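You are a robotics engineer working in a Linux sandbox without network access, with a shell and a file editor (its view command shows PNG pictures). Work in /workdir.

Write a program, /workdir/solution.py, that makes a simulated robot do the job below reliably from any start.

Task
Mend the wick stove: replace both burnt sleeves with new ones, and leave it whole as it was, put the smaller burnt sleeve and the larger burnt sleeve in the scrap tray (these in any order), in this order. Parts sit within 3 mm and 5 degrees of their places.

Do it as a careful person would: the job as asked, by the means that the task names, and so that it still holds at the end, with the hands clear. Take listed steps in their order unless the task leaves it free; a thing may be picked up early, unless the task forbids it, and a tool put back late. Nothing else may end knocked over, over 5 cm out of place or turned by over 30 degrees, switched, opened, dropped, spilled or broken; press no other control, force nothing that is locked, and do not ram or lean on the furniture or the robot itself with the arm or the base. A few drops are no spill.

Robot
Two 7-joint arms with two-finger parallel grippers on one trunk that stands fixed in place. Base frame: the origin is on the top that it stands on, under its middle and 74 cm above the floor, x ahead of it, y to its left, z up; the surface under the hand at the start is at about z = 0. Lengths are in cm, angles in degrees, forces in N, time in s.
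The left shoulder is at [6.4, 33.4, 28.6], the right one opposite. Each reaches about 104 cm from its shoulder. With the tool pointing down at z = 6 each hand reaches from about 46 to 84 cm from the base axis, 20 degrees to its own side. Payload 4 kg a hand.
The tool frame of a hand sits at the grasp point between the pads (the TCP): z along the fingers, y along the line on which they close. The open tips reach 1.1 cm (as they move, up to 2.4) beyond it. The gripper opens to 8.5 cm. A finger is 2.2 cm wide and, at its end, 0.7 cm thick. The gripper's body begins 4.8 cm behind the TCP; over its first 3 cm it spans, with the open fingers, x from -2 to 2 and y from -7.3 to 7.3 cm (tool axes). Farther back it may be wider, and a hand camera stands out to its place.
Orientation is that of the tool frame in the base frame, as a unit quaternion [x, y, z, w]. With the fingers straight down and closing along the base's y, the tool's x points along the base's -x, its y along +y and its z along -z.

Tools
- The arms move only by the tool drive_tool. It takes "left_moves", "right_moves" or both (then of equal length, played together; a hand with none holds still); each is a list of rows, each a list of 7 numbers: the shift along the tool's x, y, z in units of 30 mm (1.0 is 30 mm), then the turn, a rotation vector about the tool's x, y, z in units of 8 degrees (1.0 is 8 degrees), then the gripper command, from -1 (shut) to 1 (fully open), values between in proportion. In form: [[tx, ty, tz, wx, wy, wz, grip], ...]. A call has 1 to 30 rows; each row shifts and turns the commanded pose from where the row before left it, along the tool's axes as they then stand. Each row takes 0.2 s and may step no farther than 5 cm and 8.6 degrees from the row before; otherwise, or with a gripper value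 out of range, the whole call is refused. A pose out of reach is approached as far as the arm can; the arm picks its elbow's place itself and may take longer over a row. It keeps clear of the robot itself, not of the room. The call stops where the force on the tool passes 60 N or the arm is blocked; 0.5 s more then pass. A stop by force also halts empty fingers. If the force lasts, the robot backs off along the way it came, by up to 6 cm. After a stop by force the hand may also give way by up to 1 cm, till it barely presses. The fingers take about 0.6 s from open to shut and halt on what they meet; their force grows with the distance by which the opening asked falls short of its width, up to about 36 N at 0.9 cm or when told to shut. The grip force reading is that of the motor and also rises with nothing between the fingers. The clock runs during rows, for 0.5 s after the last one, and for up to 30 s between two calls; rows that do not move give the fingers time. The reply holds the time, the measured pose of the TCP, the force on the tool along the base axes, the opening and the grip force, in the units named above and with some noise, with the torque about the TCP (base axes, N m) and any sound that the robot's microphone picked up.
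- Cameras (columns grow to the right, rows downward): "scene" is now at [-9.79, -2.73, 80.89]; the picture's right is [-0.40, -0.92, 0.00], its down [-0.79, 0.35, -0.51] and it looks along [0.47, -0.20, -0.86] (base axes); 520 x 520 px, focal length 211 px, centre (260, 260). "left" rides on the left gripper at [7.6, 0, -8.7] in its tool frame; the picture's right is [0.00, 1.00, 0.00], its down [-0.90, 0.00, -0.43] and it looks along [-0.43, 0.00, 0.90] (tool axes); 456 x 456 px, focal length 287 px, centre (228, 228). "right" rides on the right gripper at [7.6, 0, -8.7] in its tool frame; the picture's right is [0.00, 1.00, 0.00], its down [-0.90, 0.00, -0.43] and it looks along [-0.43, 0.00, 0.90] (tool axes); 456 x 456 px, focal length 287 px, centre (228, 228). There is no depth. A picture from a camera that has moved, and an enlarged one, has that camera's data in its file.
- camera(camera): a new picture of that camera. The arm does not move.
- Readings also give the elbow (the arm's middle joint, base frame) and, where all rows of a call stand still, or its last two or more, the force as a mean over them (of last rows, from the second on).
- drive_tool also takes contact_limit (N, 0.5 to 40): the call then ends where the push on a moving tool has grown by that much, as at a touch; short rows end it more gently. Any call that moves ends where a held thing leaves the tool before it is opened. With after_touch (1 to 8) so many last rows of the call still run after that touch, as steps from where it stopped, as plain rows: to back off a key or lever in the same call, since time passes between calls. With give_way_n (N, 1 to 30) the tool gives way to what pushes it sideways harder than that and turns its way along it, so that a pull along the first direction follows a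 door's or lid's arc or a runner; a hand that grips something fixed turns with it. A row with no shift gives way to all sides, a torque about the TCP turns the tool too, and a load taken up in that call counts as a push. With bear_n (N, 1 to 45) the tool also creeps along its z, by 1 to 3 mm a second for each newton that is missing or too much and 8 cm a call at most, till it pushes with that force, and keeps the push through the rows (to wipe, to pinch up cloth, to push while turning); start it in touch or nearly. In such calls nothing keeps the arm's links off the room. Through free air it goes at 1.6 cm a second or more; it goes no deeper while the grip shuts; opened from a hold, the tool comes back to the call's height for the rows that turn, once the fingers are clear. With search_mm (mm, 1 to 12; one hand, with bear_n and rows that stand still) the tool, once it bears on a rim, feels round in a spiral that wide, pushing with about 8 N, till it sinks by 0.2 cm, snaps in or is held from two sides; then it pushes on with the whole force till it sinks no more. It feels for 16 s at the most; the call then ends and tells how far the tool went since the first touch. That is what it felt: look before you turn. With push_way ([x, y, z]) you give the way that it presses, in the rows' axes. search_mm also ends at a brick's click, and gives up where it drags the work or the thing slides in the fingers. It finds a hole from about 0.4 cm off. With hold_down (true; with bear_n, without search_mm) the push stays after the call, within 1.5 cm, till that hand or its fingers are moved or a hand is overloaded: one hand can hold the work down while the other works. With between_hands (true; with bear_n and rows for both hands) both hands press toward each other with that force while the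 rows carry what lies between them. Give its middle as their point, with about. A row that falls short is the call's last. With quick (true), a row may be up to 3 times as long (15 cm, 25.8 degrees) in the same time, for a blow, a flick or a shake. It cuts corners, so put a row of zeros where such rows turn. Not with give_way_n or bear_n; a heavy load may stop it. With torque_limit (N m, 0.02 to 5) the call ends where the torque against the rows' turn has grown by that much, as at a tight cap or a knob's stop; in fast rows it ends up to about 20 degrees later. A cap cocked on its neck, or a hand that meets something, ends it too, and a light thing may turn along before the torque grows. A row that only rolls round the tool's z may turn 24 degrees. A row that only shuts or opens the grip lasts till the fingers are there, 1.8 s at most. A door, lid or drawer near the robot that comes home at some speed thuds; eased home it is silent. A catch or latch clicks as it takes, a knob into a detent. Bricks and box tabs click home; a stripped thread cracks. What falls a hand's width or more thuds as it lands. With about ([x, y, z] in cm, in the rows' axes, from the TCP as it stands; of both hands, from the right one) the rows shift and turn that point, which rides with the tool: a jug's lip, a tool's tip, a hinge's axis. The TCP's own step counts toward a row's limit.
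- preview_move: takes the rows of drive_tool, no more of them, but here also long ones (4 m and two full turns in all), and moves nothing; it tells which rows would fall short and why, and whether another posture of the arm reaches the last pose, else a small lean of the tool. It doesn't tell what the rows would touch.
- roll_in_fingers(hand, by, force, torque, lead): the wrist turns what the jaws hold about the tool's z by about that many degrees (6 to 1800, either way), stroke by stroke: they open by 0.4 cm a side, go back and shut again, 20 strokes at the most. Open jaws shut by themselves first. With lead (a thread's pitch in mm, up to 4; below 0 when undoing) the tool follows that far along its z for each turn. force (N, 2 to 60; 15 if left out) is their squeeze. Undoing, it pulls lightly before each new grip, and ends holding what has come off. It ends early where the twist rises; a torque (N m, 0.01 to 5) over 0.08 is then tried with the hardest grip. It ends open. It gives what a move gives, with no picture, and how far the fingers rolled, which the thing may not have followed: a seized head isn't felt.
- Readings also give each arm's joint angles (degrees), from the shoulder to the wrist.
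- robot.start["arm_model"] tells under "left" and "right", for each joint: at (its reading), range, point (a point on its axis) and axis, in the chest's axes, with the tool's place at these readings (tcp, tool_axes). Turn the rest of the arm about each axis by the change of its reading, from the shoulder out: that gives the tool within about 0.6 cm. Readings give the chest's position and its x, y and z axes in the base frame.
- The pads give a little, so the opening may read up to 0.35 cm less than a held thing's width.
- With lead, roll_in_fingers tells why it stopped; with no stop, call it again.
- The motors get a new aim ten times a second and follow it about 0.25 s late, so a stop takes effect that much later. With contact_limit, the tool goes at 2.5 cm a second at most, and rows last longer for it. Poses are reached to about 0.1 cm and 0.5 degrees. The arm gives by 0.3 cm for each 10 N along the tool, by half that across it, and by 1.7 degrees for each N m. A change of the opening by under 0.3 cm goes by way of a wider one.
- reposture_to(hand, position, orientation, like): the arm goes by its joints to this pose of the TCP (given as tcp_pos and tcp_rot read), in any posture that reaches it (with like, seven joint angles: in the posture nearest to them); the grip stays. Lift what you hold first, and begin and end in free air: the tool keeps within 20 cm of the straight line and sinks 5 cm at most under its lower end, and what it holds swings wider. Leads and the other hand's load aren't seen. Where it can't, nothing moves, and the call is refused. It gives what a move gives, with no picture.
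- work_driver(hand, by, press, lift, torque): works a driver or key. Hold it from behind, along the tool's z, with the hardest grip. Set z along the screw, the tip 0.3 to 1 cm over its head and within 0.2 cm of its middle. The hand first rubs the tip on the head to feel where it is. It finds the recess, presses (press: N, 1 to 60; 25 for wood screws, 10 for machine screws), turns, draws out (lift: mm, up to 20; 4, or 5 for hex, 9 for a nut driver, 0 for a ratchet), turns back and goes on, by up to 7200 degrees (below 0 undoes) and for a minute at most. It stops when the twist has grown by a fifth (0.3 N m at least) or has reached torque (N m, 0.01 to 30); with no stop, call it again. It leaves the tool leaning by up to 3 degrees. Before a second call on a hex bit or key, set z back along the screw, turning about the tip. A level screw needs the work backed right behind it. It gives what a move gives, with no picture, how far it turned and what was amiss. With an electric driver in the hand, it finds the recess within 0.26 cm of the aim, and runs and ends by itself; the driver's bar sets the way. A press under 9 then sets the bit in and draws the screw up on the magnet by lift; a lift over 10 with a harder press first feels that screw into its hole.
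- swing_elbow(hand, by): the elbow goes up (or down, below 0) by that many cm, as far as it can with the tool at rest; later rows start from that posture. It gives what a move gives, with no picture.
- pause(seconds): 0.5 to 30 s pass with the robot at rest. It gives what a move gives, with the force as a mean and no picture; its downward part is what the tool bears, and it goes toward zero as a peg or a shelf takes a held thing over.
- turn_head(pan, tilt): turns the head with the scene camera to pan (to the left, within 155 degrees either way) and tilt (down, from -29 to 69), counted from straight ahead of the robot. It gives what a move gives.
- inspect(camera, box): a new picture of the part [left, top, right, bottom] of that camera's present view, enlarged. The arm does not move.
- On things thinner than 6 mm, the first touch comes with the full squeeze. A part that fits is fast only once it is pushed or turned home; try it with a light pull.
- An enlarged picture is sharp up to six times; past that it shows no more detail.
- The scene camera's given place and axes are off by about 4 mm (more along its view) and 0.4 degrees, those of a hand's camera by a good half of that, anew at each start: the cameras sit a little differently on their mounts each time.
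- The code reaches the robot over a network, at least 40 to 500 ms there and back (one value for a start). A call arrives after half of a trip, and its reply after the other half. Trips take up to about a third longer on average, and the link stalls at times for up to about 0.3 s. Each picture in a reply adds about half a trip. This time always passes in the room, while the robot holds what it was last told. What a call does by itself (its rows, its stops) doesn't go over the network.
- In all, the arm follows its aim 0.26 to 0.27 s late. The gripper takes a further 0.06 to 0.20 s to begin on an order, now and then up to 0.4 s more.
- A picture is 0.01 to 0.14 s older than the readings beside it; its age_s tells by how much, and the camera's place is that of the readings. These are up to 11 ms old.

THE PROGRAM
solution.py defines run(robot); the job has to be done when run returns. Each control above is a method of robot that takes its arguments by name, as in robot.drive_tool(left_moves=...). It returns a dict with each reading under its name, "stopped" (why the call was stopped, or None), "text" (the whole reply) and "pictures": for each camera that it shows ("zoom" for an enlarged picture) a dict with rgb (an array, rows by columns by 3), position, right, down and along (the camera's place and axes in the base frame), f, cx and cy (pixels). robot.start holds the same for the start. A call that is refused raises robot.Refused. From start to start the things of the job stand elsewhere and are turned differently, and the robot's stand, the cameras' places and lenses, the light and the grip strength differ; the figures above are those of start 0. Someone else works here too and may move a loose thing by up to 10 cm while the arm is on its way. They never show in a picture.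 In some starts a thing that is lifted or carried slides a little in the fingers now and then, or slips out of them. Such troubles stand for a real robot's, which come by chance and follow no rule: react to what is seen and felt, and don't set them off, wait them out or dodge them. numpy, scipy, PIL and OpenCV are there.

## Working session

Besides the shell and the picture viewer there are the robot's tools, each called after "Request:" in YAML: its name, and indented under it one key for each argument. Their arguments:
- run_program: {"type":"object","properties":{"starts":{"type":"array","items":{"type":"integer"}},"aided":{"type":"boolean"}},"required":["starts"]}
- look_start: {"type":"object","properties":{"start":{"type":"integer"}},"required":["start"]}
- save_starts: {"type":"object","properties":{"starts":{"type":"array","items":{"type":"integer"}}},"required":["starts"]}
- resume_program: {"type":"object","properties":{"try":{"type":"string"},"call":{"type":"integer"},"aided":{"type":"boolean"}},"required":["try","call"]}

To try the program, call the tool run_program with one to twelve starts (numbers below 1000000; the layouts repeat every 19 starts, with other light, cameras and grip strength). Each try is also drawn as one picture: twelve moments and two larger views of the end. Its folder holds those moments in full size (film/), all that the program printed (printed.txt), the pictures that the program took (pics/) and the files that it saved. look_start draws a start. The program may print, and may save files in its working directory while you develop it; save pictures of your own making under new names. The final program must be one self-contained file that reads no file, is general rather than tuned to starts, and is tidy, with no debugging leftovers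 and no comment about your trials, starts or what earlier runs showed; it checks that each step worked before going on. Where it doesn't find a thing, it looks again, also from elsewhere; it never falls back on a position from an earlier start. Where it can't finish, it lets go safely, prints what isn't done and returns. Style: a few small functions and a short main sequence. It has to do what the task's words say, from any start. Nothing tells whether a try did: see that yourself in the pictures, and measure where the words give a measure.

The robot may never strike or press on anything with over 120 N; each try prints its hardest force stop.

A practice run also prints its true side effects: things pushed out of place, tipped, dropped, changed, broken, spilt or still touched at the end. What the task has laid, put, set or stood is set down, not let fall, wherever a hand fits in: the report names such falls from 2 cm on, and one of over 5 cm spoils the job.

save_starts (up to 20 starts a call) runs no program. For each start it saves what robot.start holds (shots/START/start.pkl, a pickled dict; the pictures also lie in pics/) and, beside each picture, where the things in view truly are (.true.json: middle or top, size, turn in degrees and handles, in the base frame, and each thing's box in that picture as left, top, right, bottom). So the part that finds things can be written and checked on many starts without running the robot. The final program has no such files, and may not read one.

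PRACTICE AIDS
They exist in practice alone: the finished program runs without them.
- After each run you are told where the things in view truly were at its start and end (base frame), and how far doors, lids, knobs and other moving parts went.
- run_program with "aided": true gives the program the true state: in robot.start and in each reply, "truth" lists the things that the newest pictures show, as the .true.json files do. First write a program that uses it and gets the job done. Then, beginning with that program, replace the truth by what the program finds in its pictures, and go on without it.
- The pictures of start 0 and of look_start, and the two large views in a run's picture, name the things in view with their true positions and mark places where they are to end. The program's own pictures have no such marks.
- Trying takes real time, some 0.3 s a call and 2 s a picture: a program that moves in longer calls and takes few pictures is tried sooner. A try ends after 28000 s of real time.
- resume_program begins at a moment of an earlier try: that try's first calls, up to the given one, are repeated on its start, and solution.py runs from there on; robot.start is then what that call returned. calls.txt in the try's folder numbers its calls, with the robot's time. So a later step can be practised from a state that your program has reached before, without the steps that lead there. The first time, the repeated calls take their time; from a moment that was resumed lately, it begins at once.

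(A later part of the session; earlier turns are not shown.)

View /tmp/a.png

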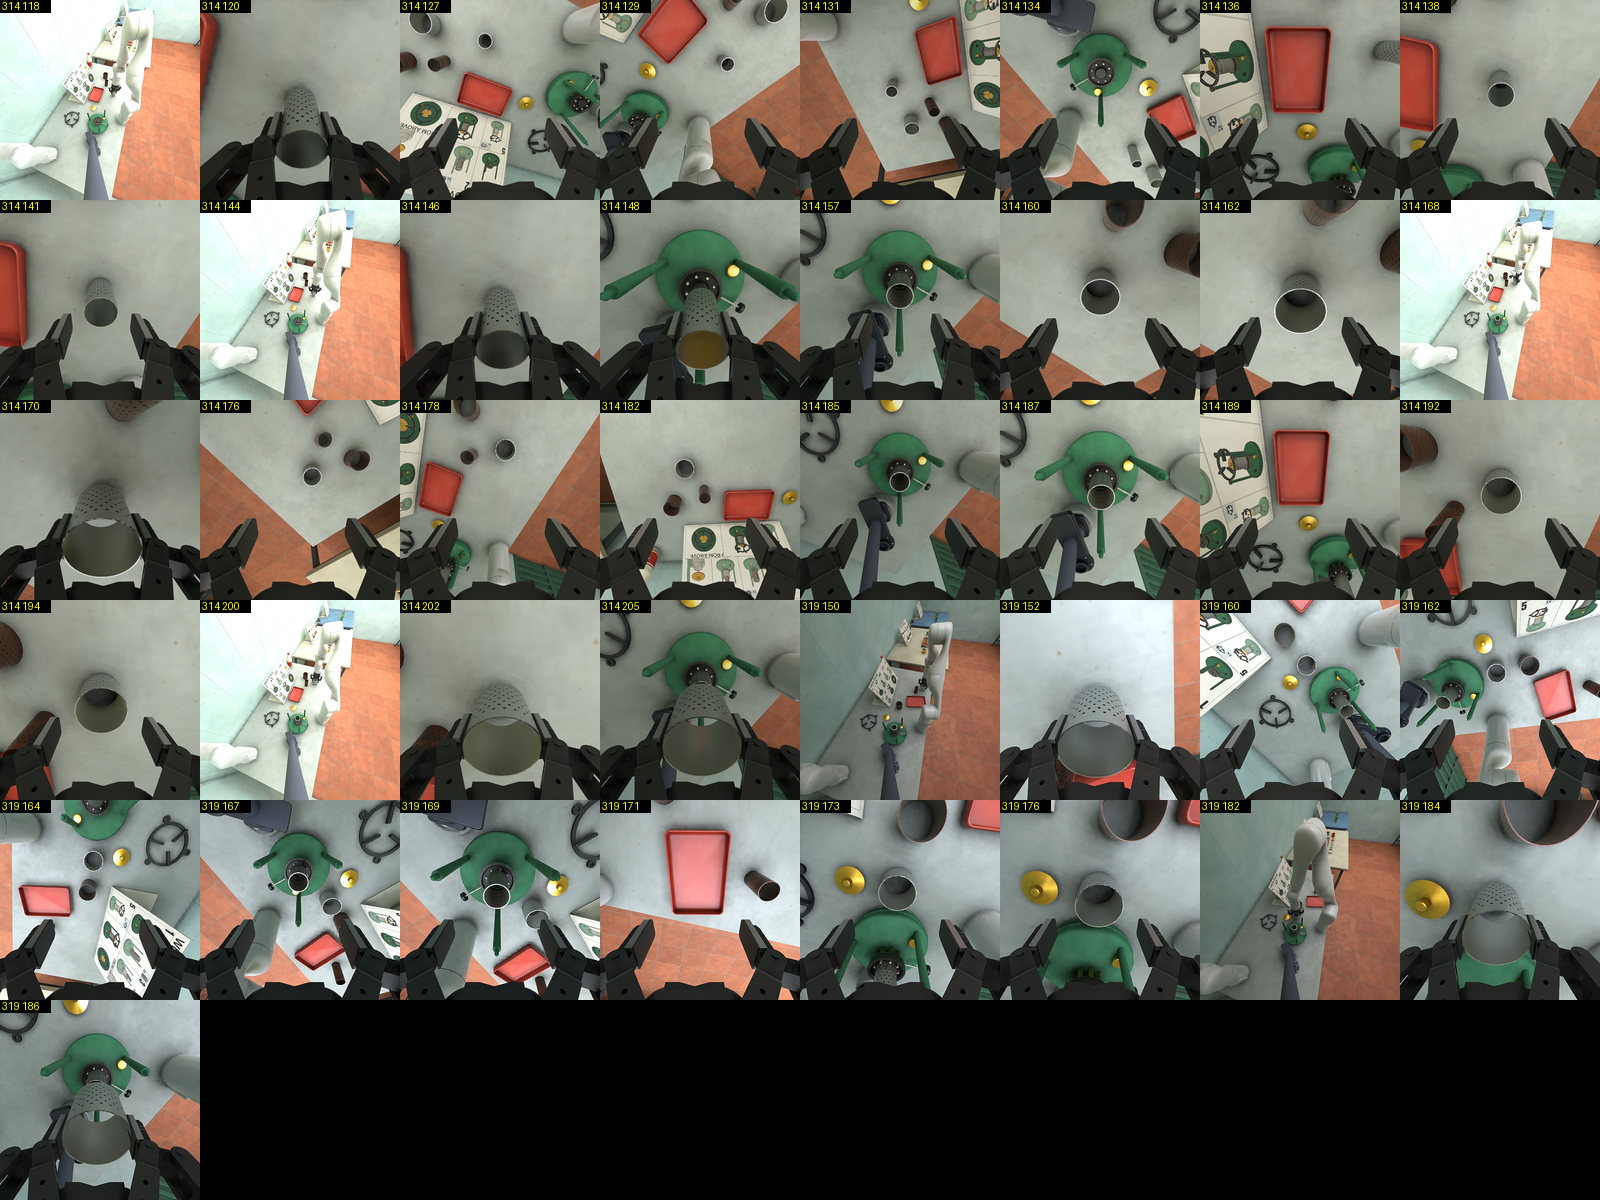

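View /tmp/b.png

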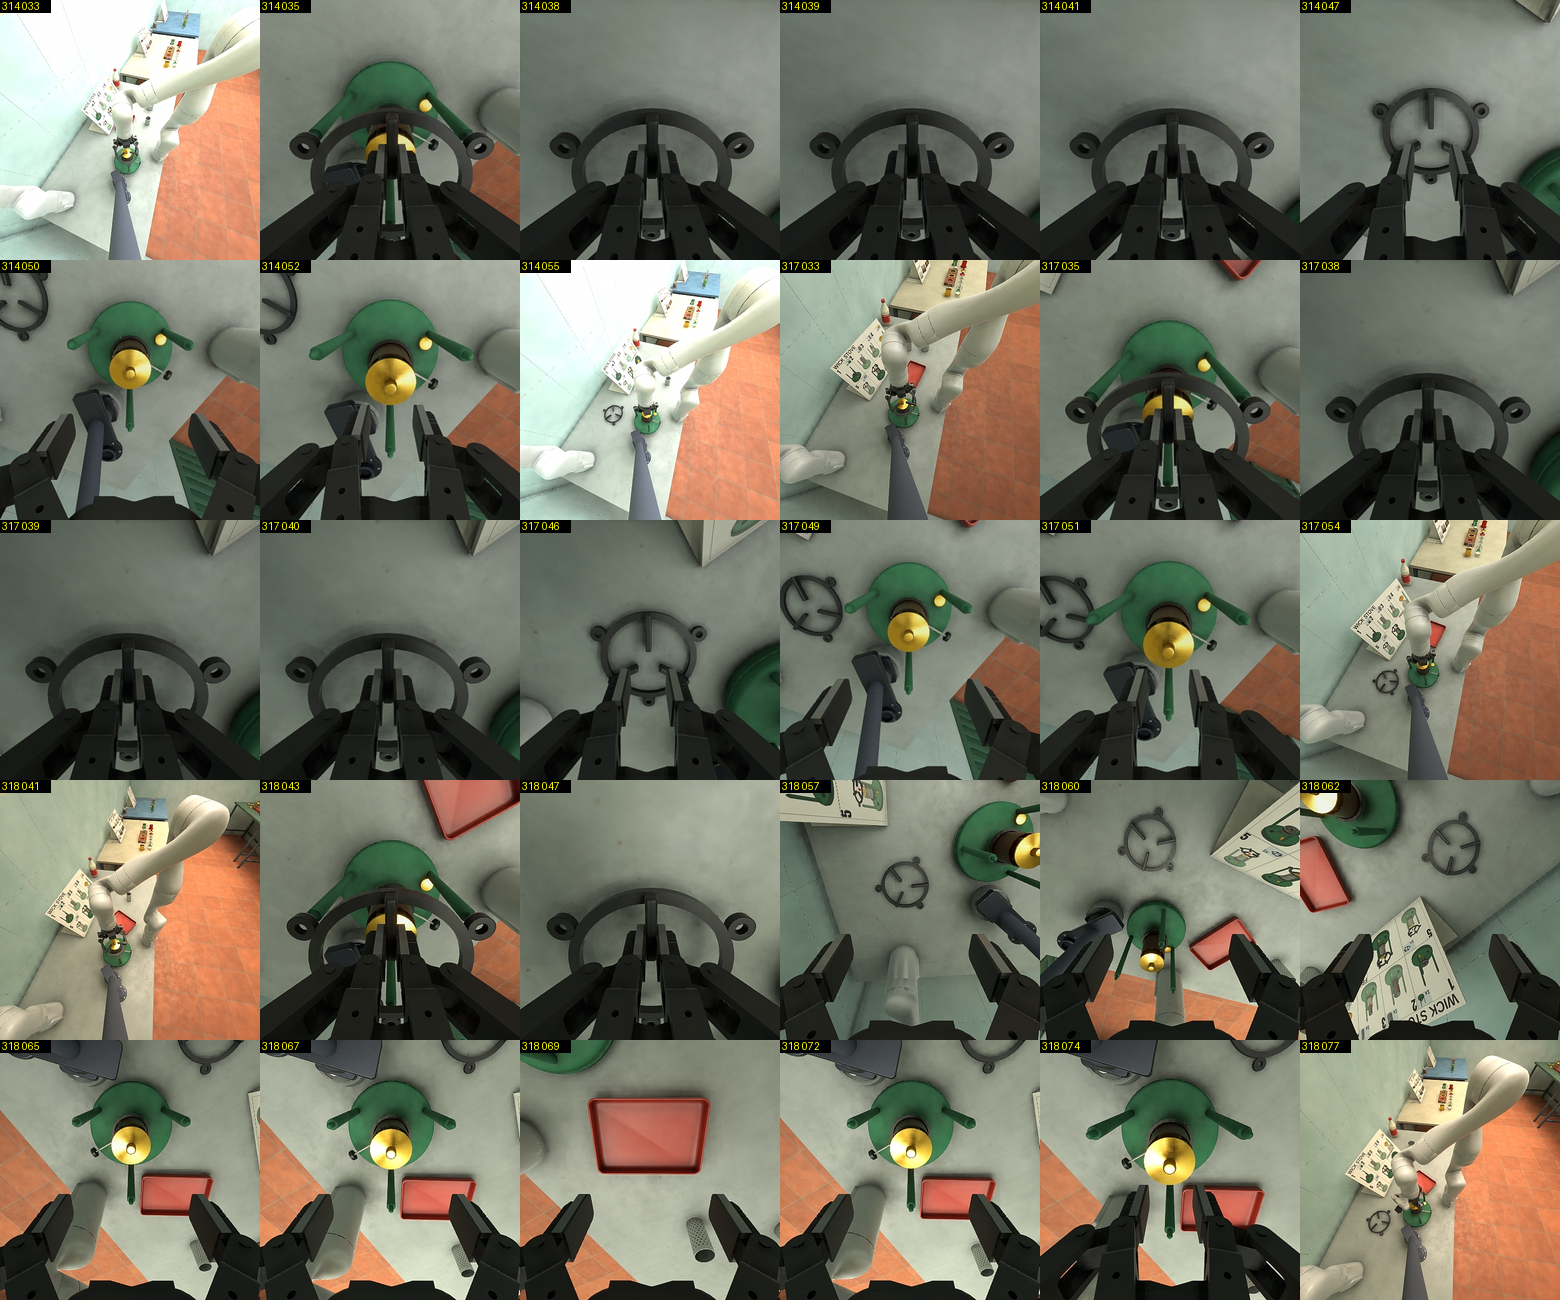

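View /tmp/c.png

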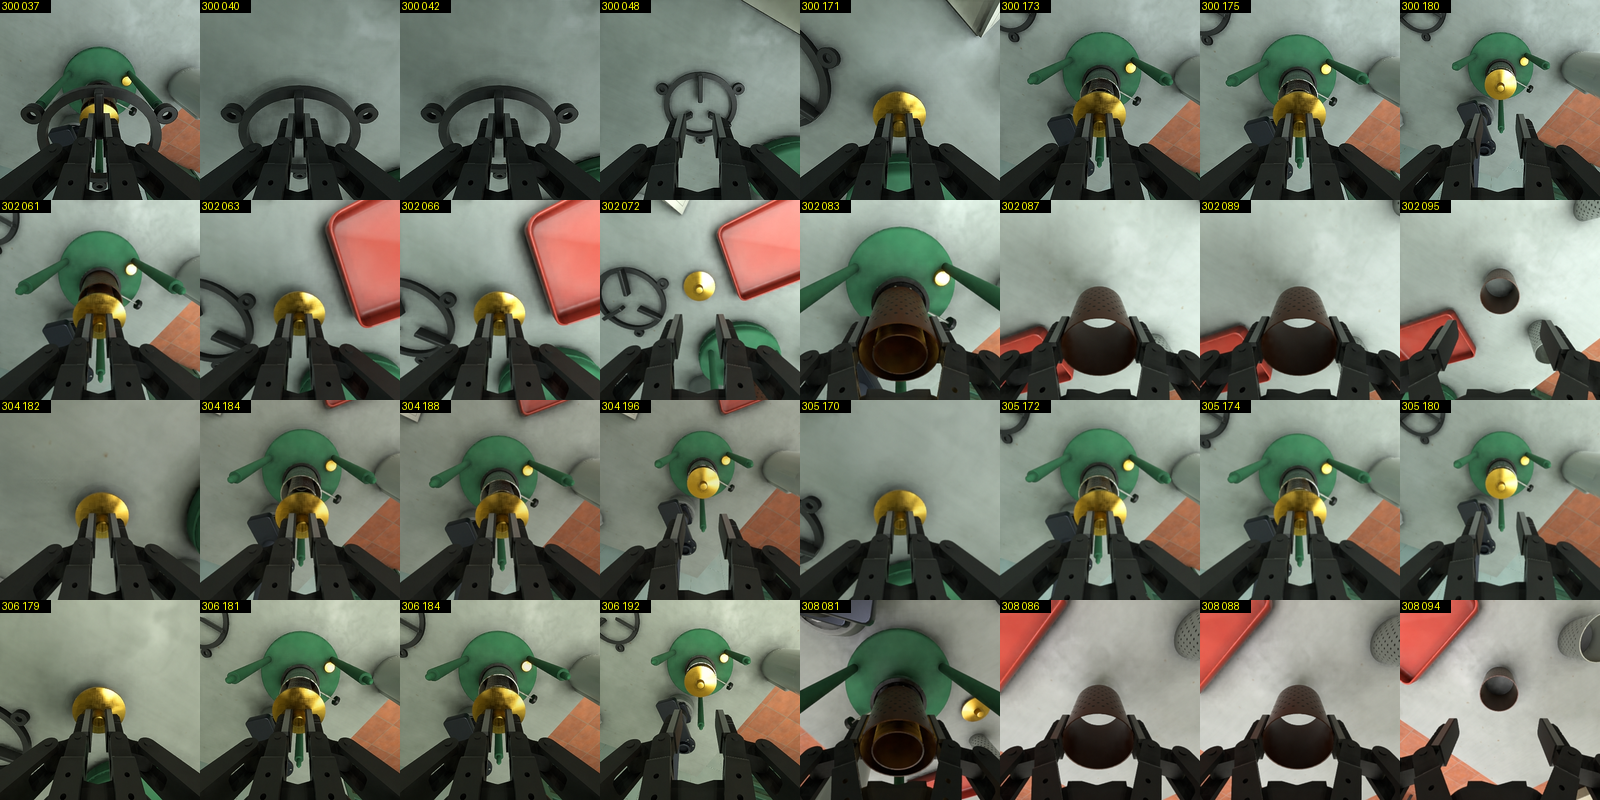

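```bash
cd /workdir && cmp solution.py runs/029_start323/solution.py && cmp solution.py runs/028_start300/solution.py && echo "same file as tried"; grep -nE 'truth|\bopen\(|pickle|imwrite|_DROPS|sleep|print\(' solution.py; python - <<'E'
import ast,re
src=open('solution.py').read(); t=ast.parse(src)
names=[a.asname or a.name for n in ast.walk(t) if isinstance(n,(ast.Import,ast.ImportFrom)) for a in n.names]
names+=[n.name for n in ast.walk(t) if isinstance(n,(ast.FunctionDef,ast.ClassDef))]
print('unused:',[n for n in names if len(re.findall(r'\b'+n+r'\b',src))<2])
E
```

```text
same file as tried
413:def footprint(points):
757:        return np.any([footprint(TRUNK)] + [footprint(thing.points) for thing in self.standing(*but)], 0)
768:        return distance_to(self.unexplained(~self.table) | footprint(carry(self.stove.place, POSTS)))
983:    table = footprint(CELLS[bench.table]) & (distance_to(bench.table) < shape.radius + 3)
1116:    bench.core = footprint(np.array([*(thing.middle for thing in bench.standing()), *bench.hand.shoulders.values()]))
1459:        print("Cannot go on:", why)
1463:        print("Not done:", action.__name__.replace("_", " "), "the", thing.name)
unused: ['run']
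```

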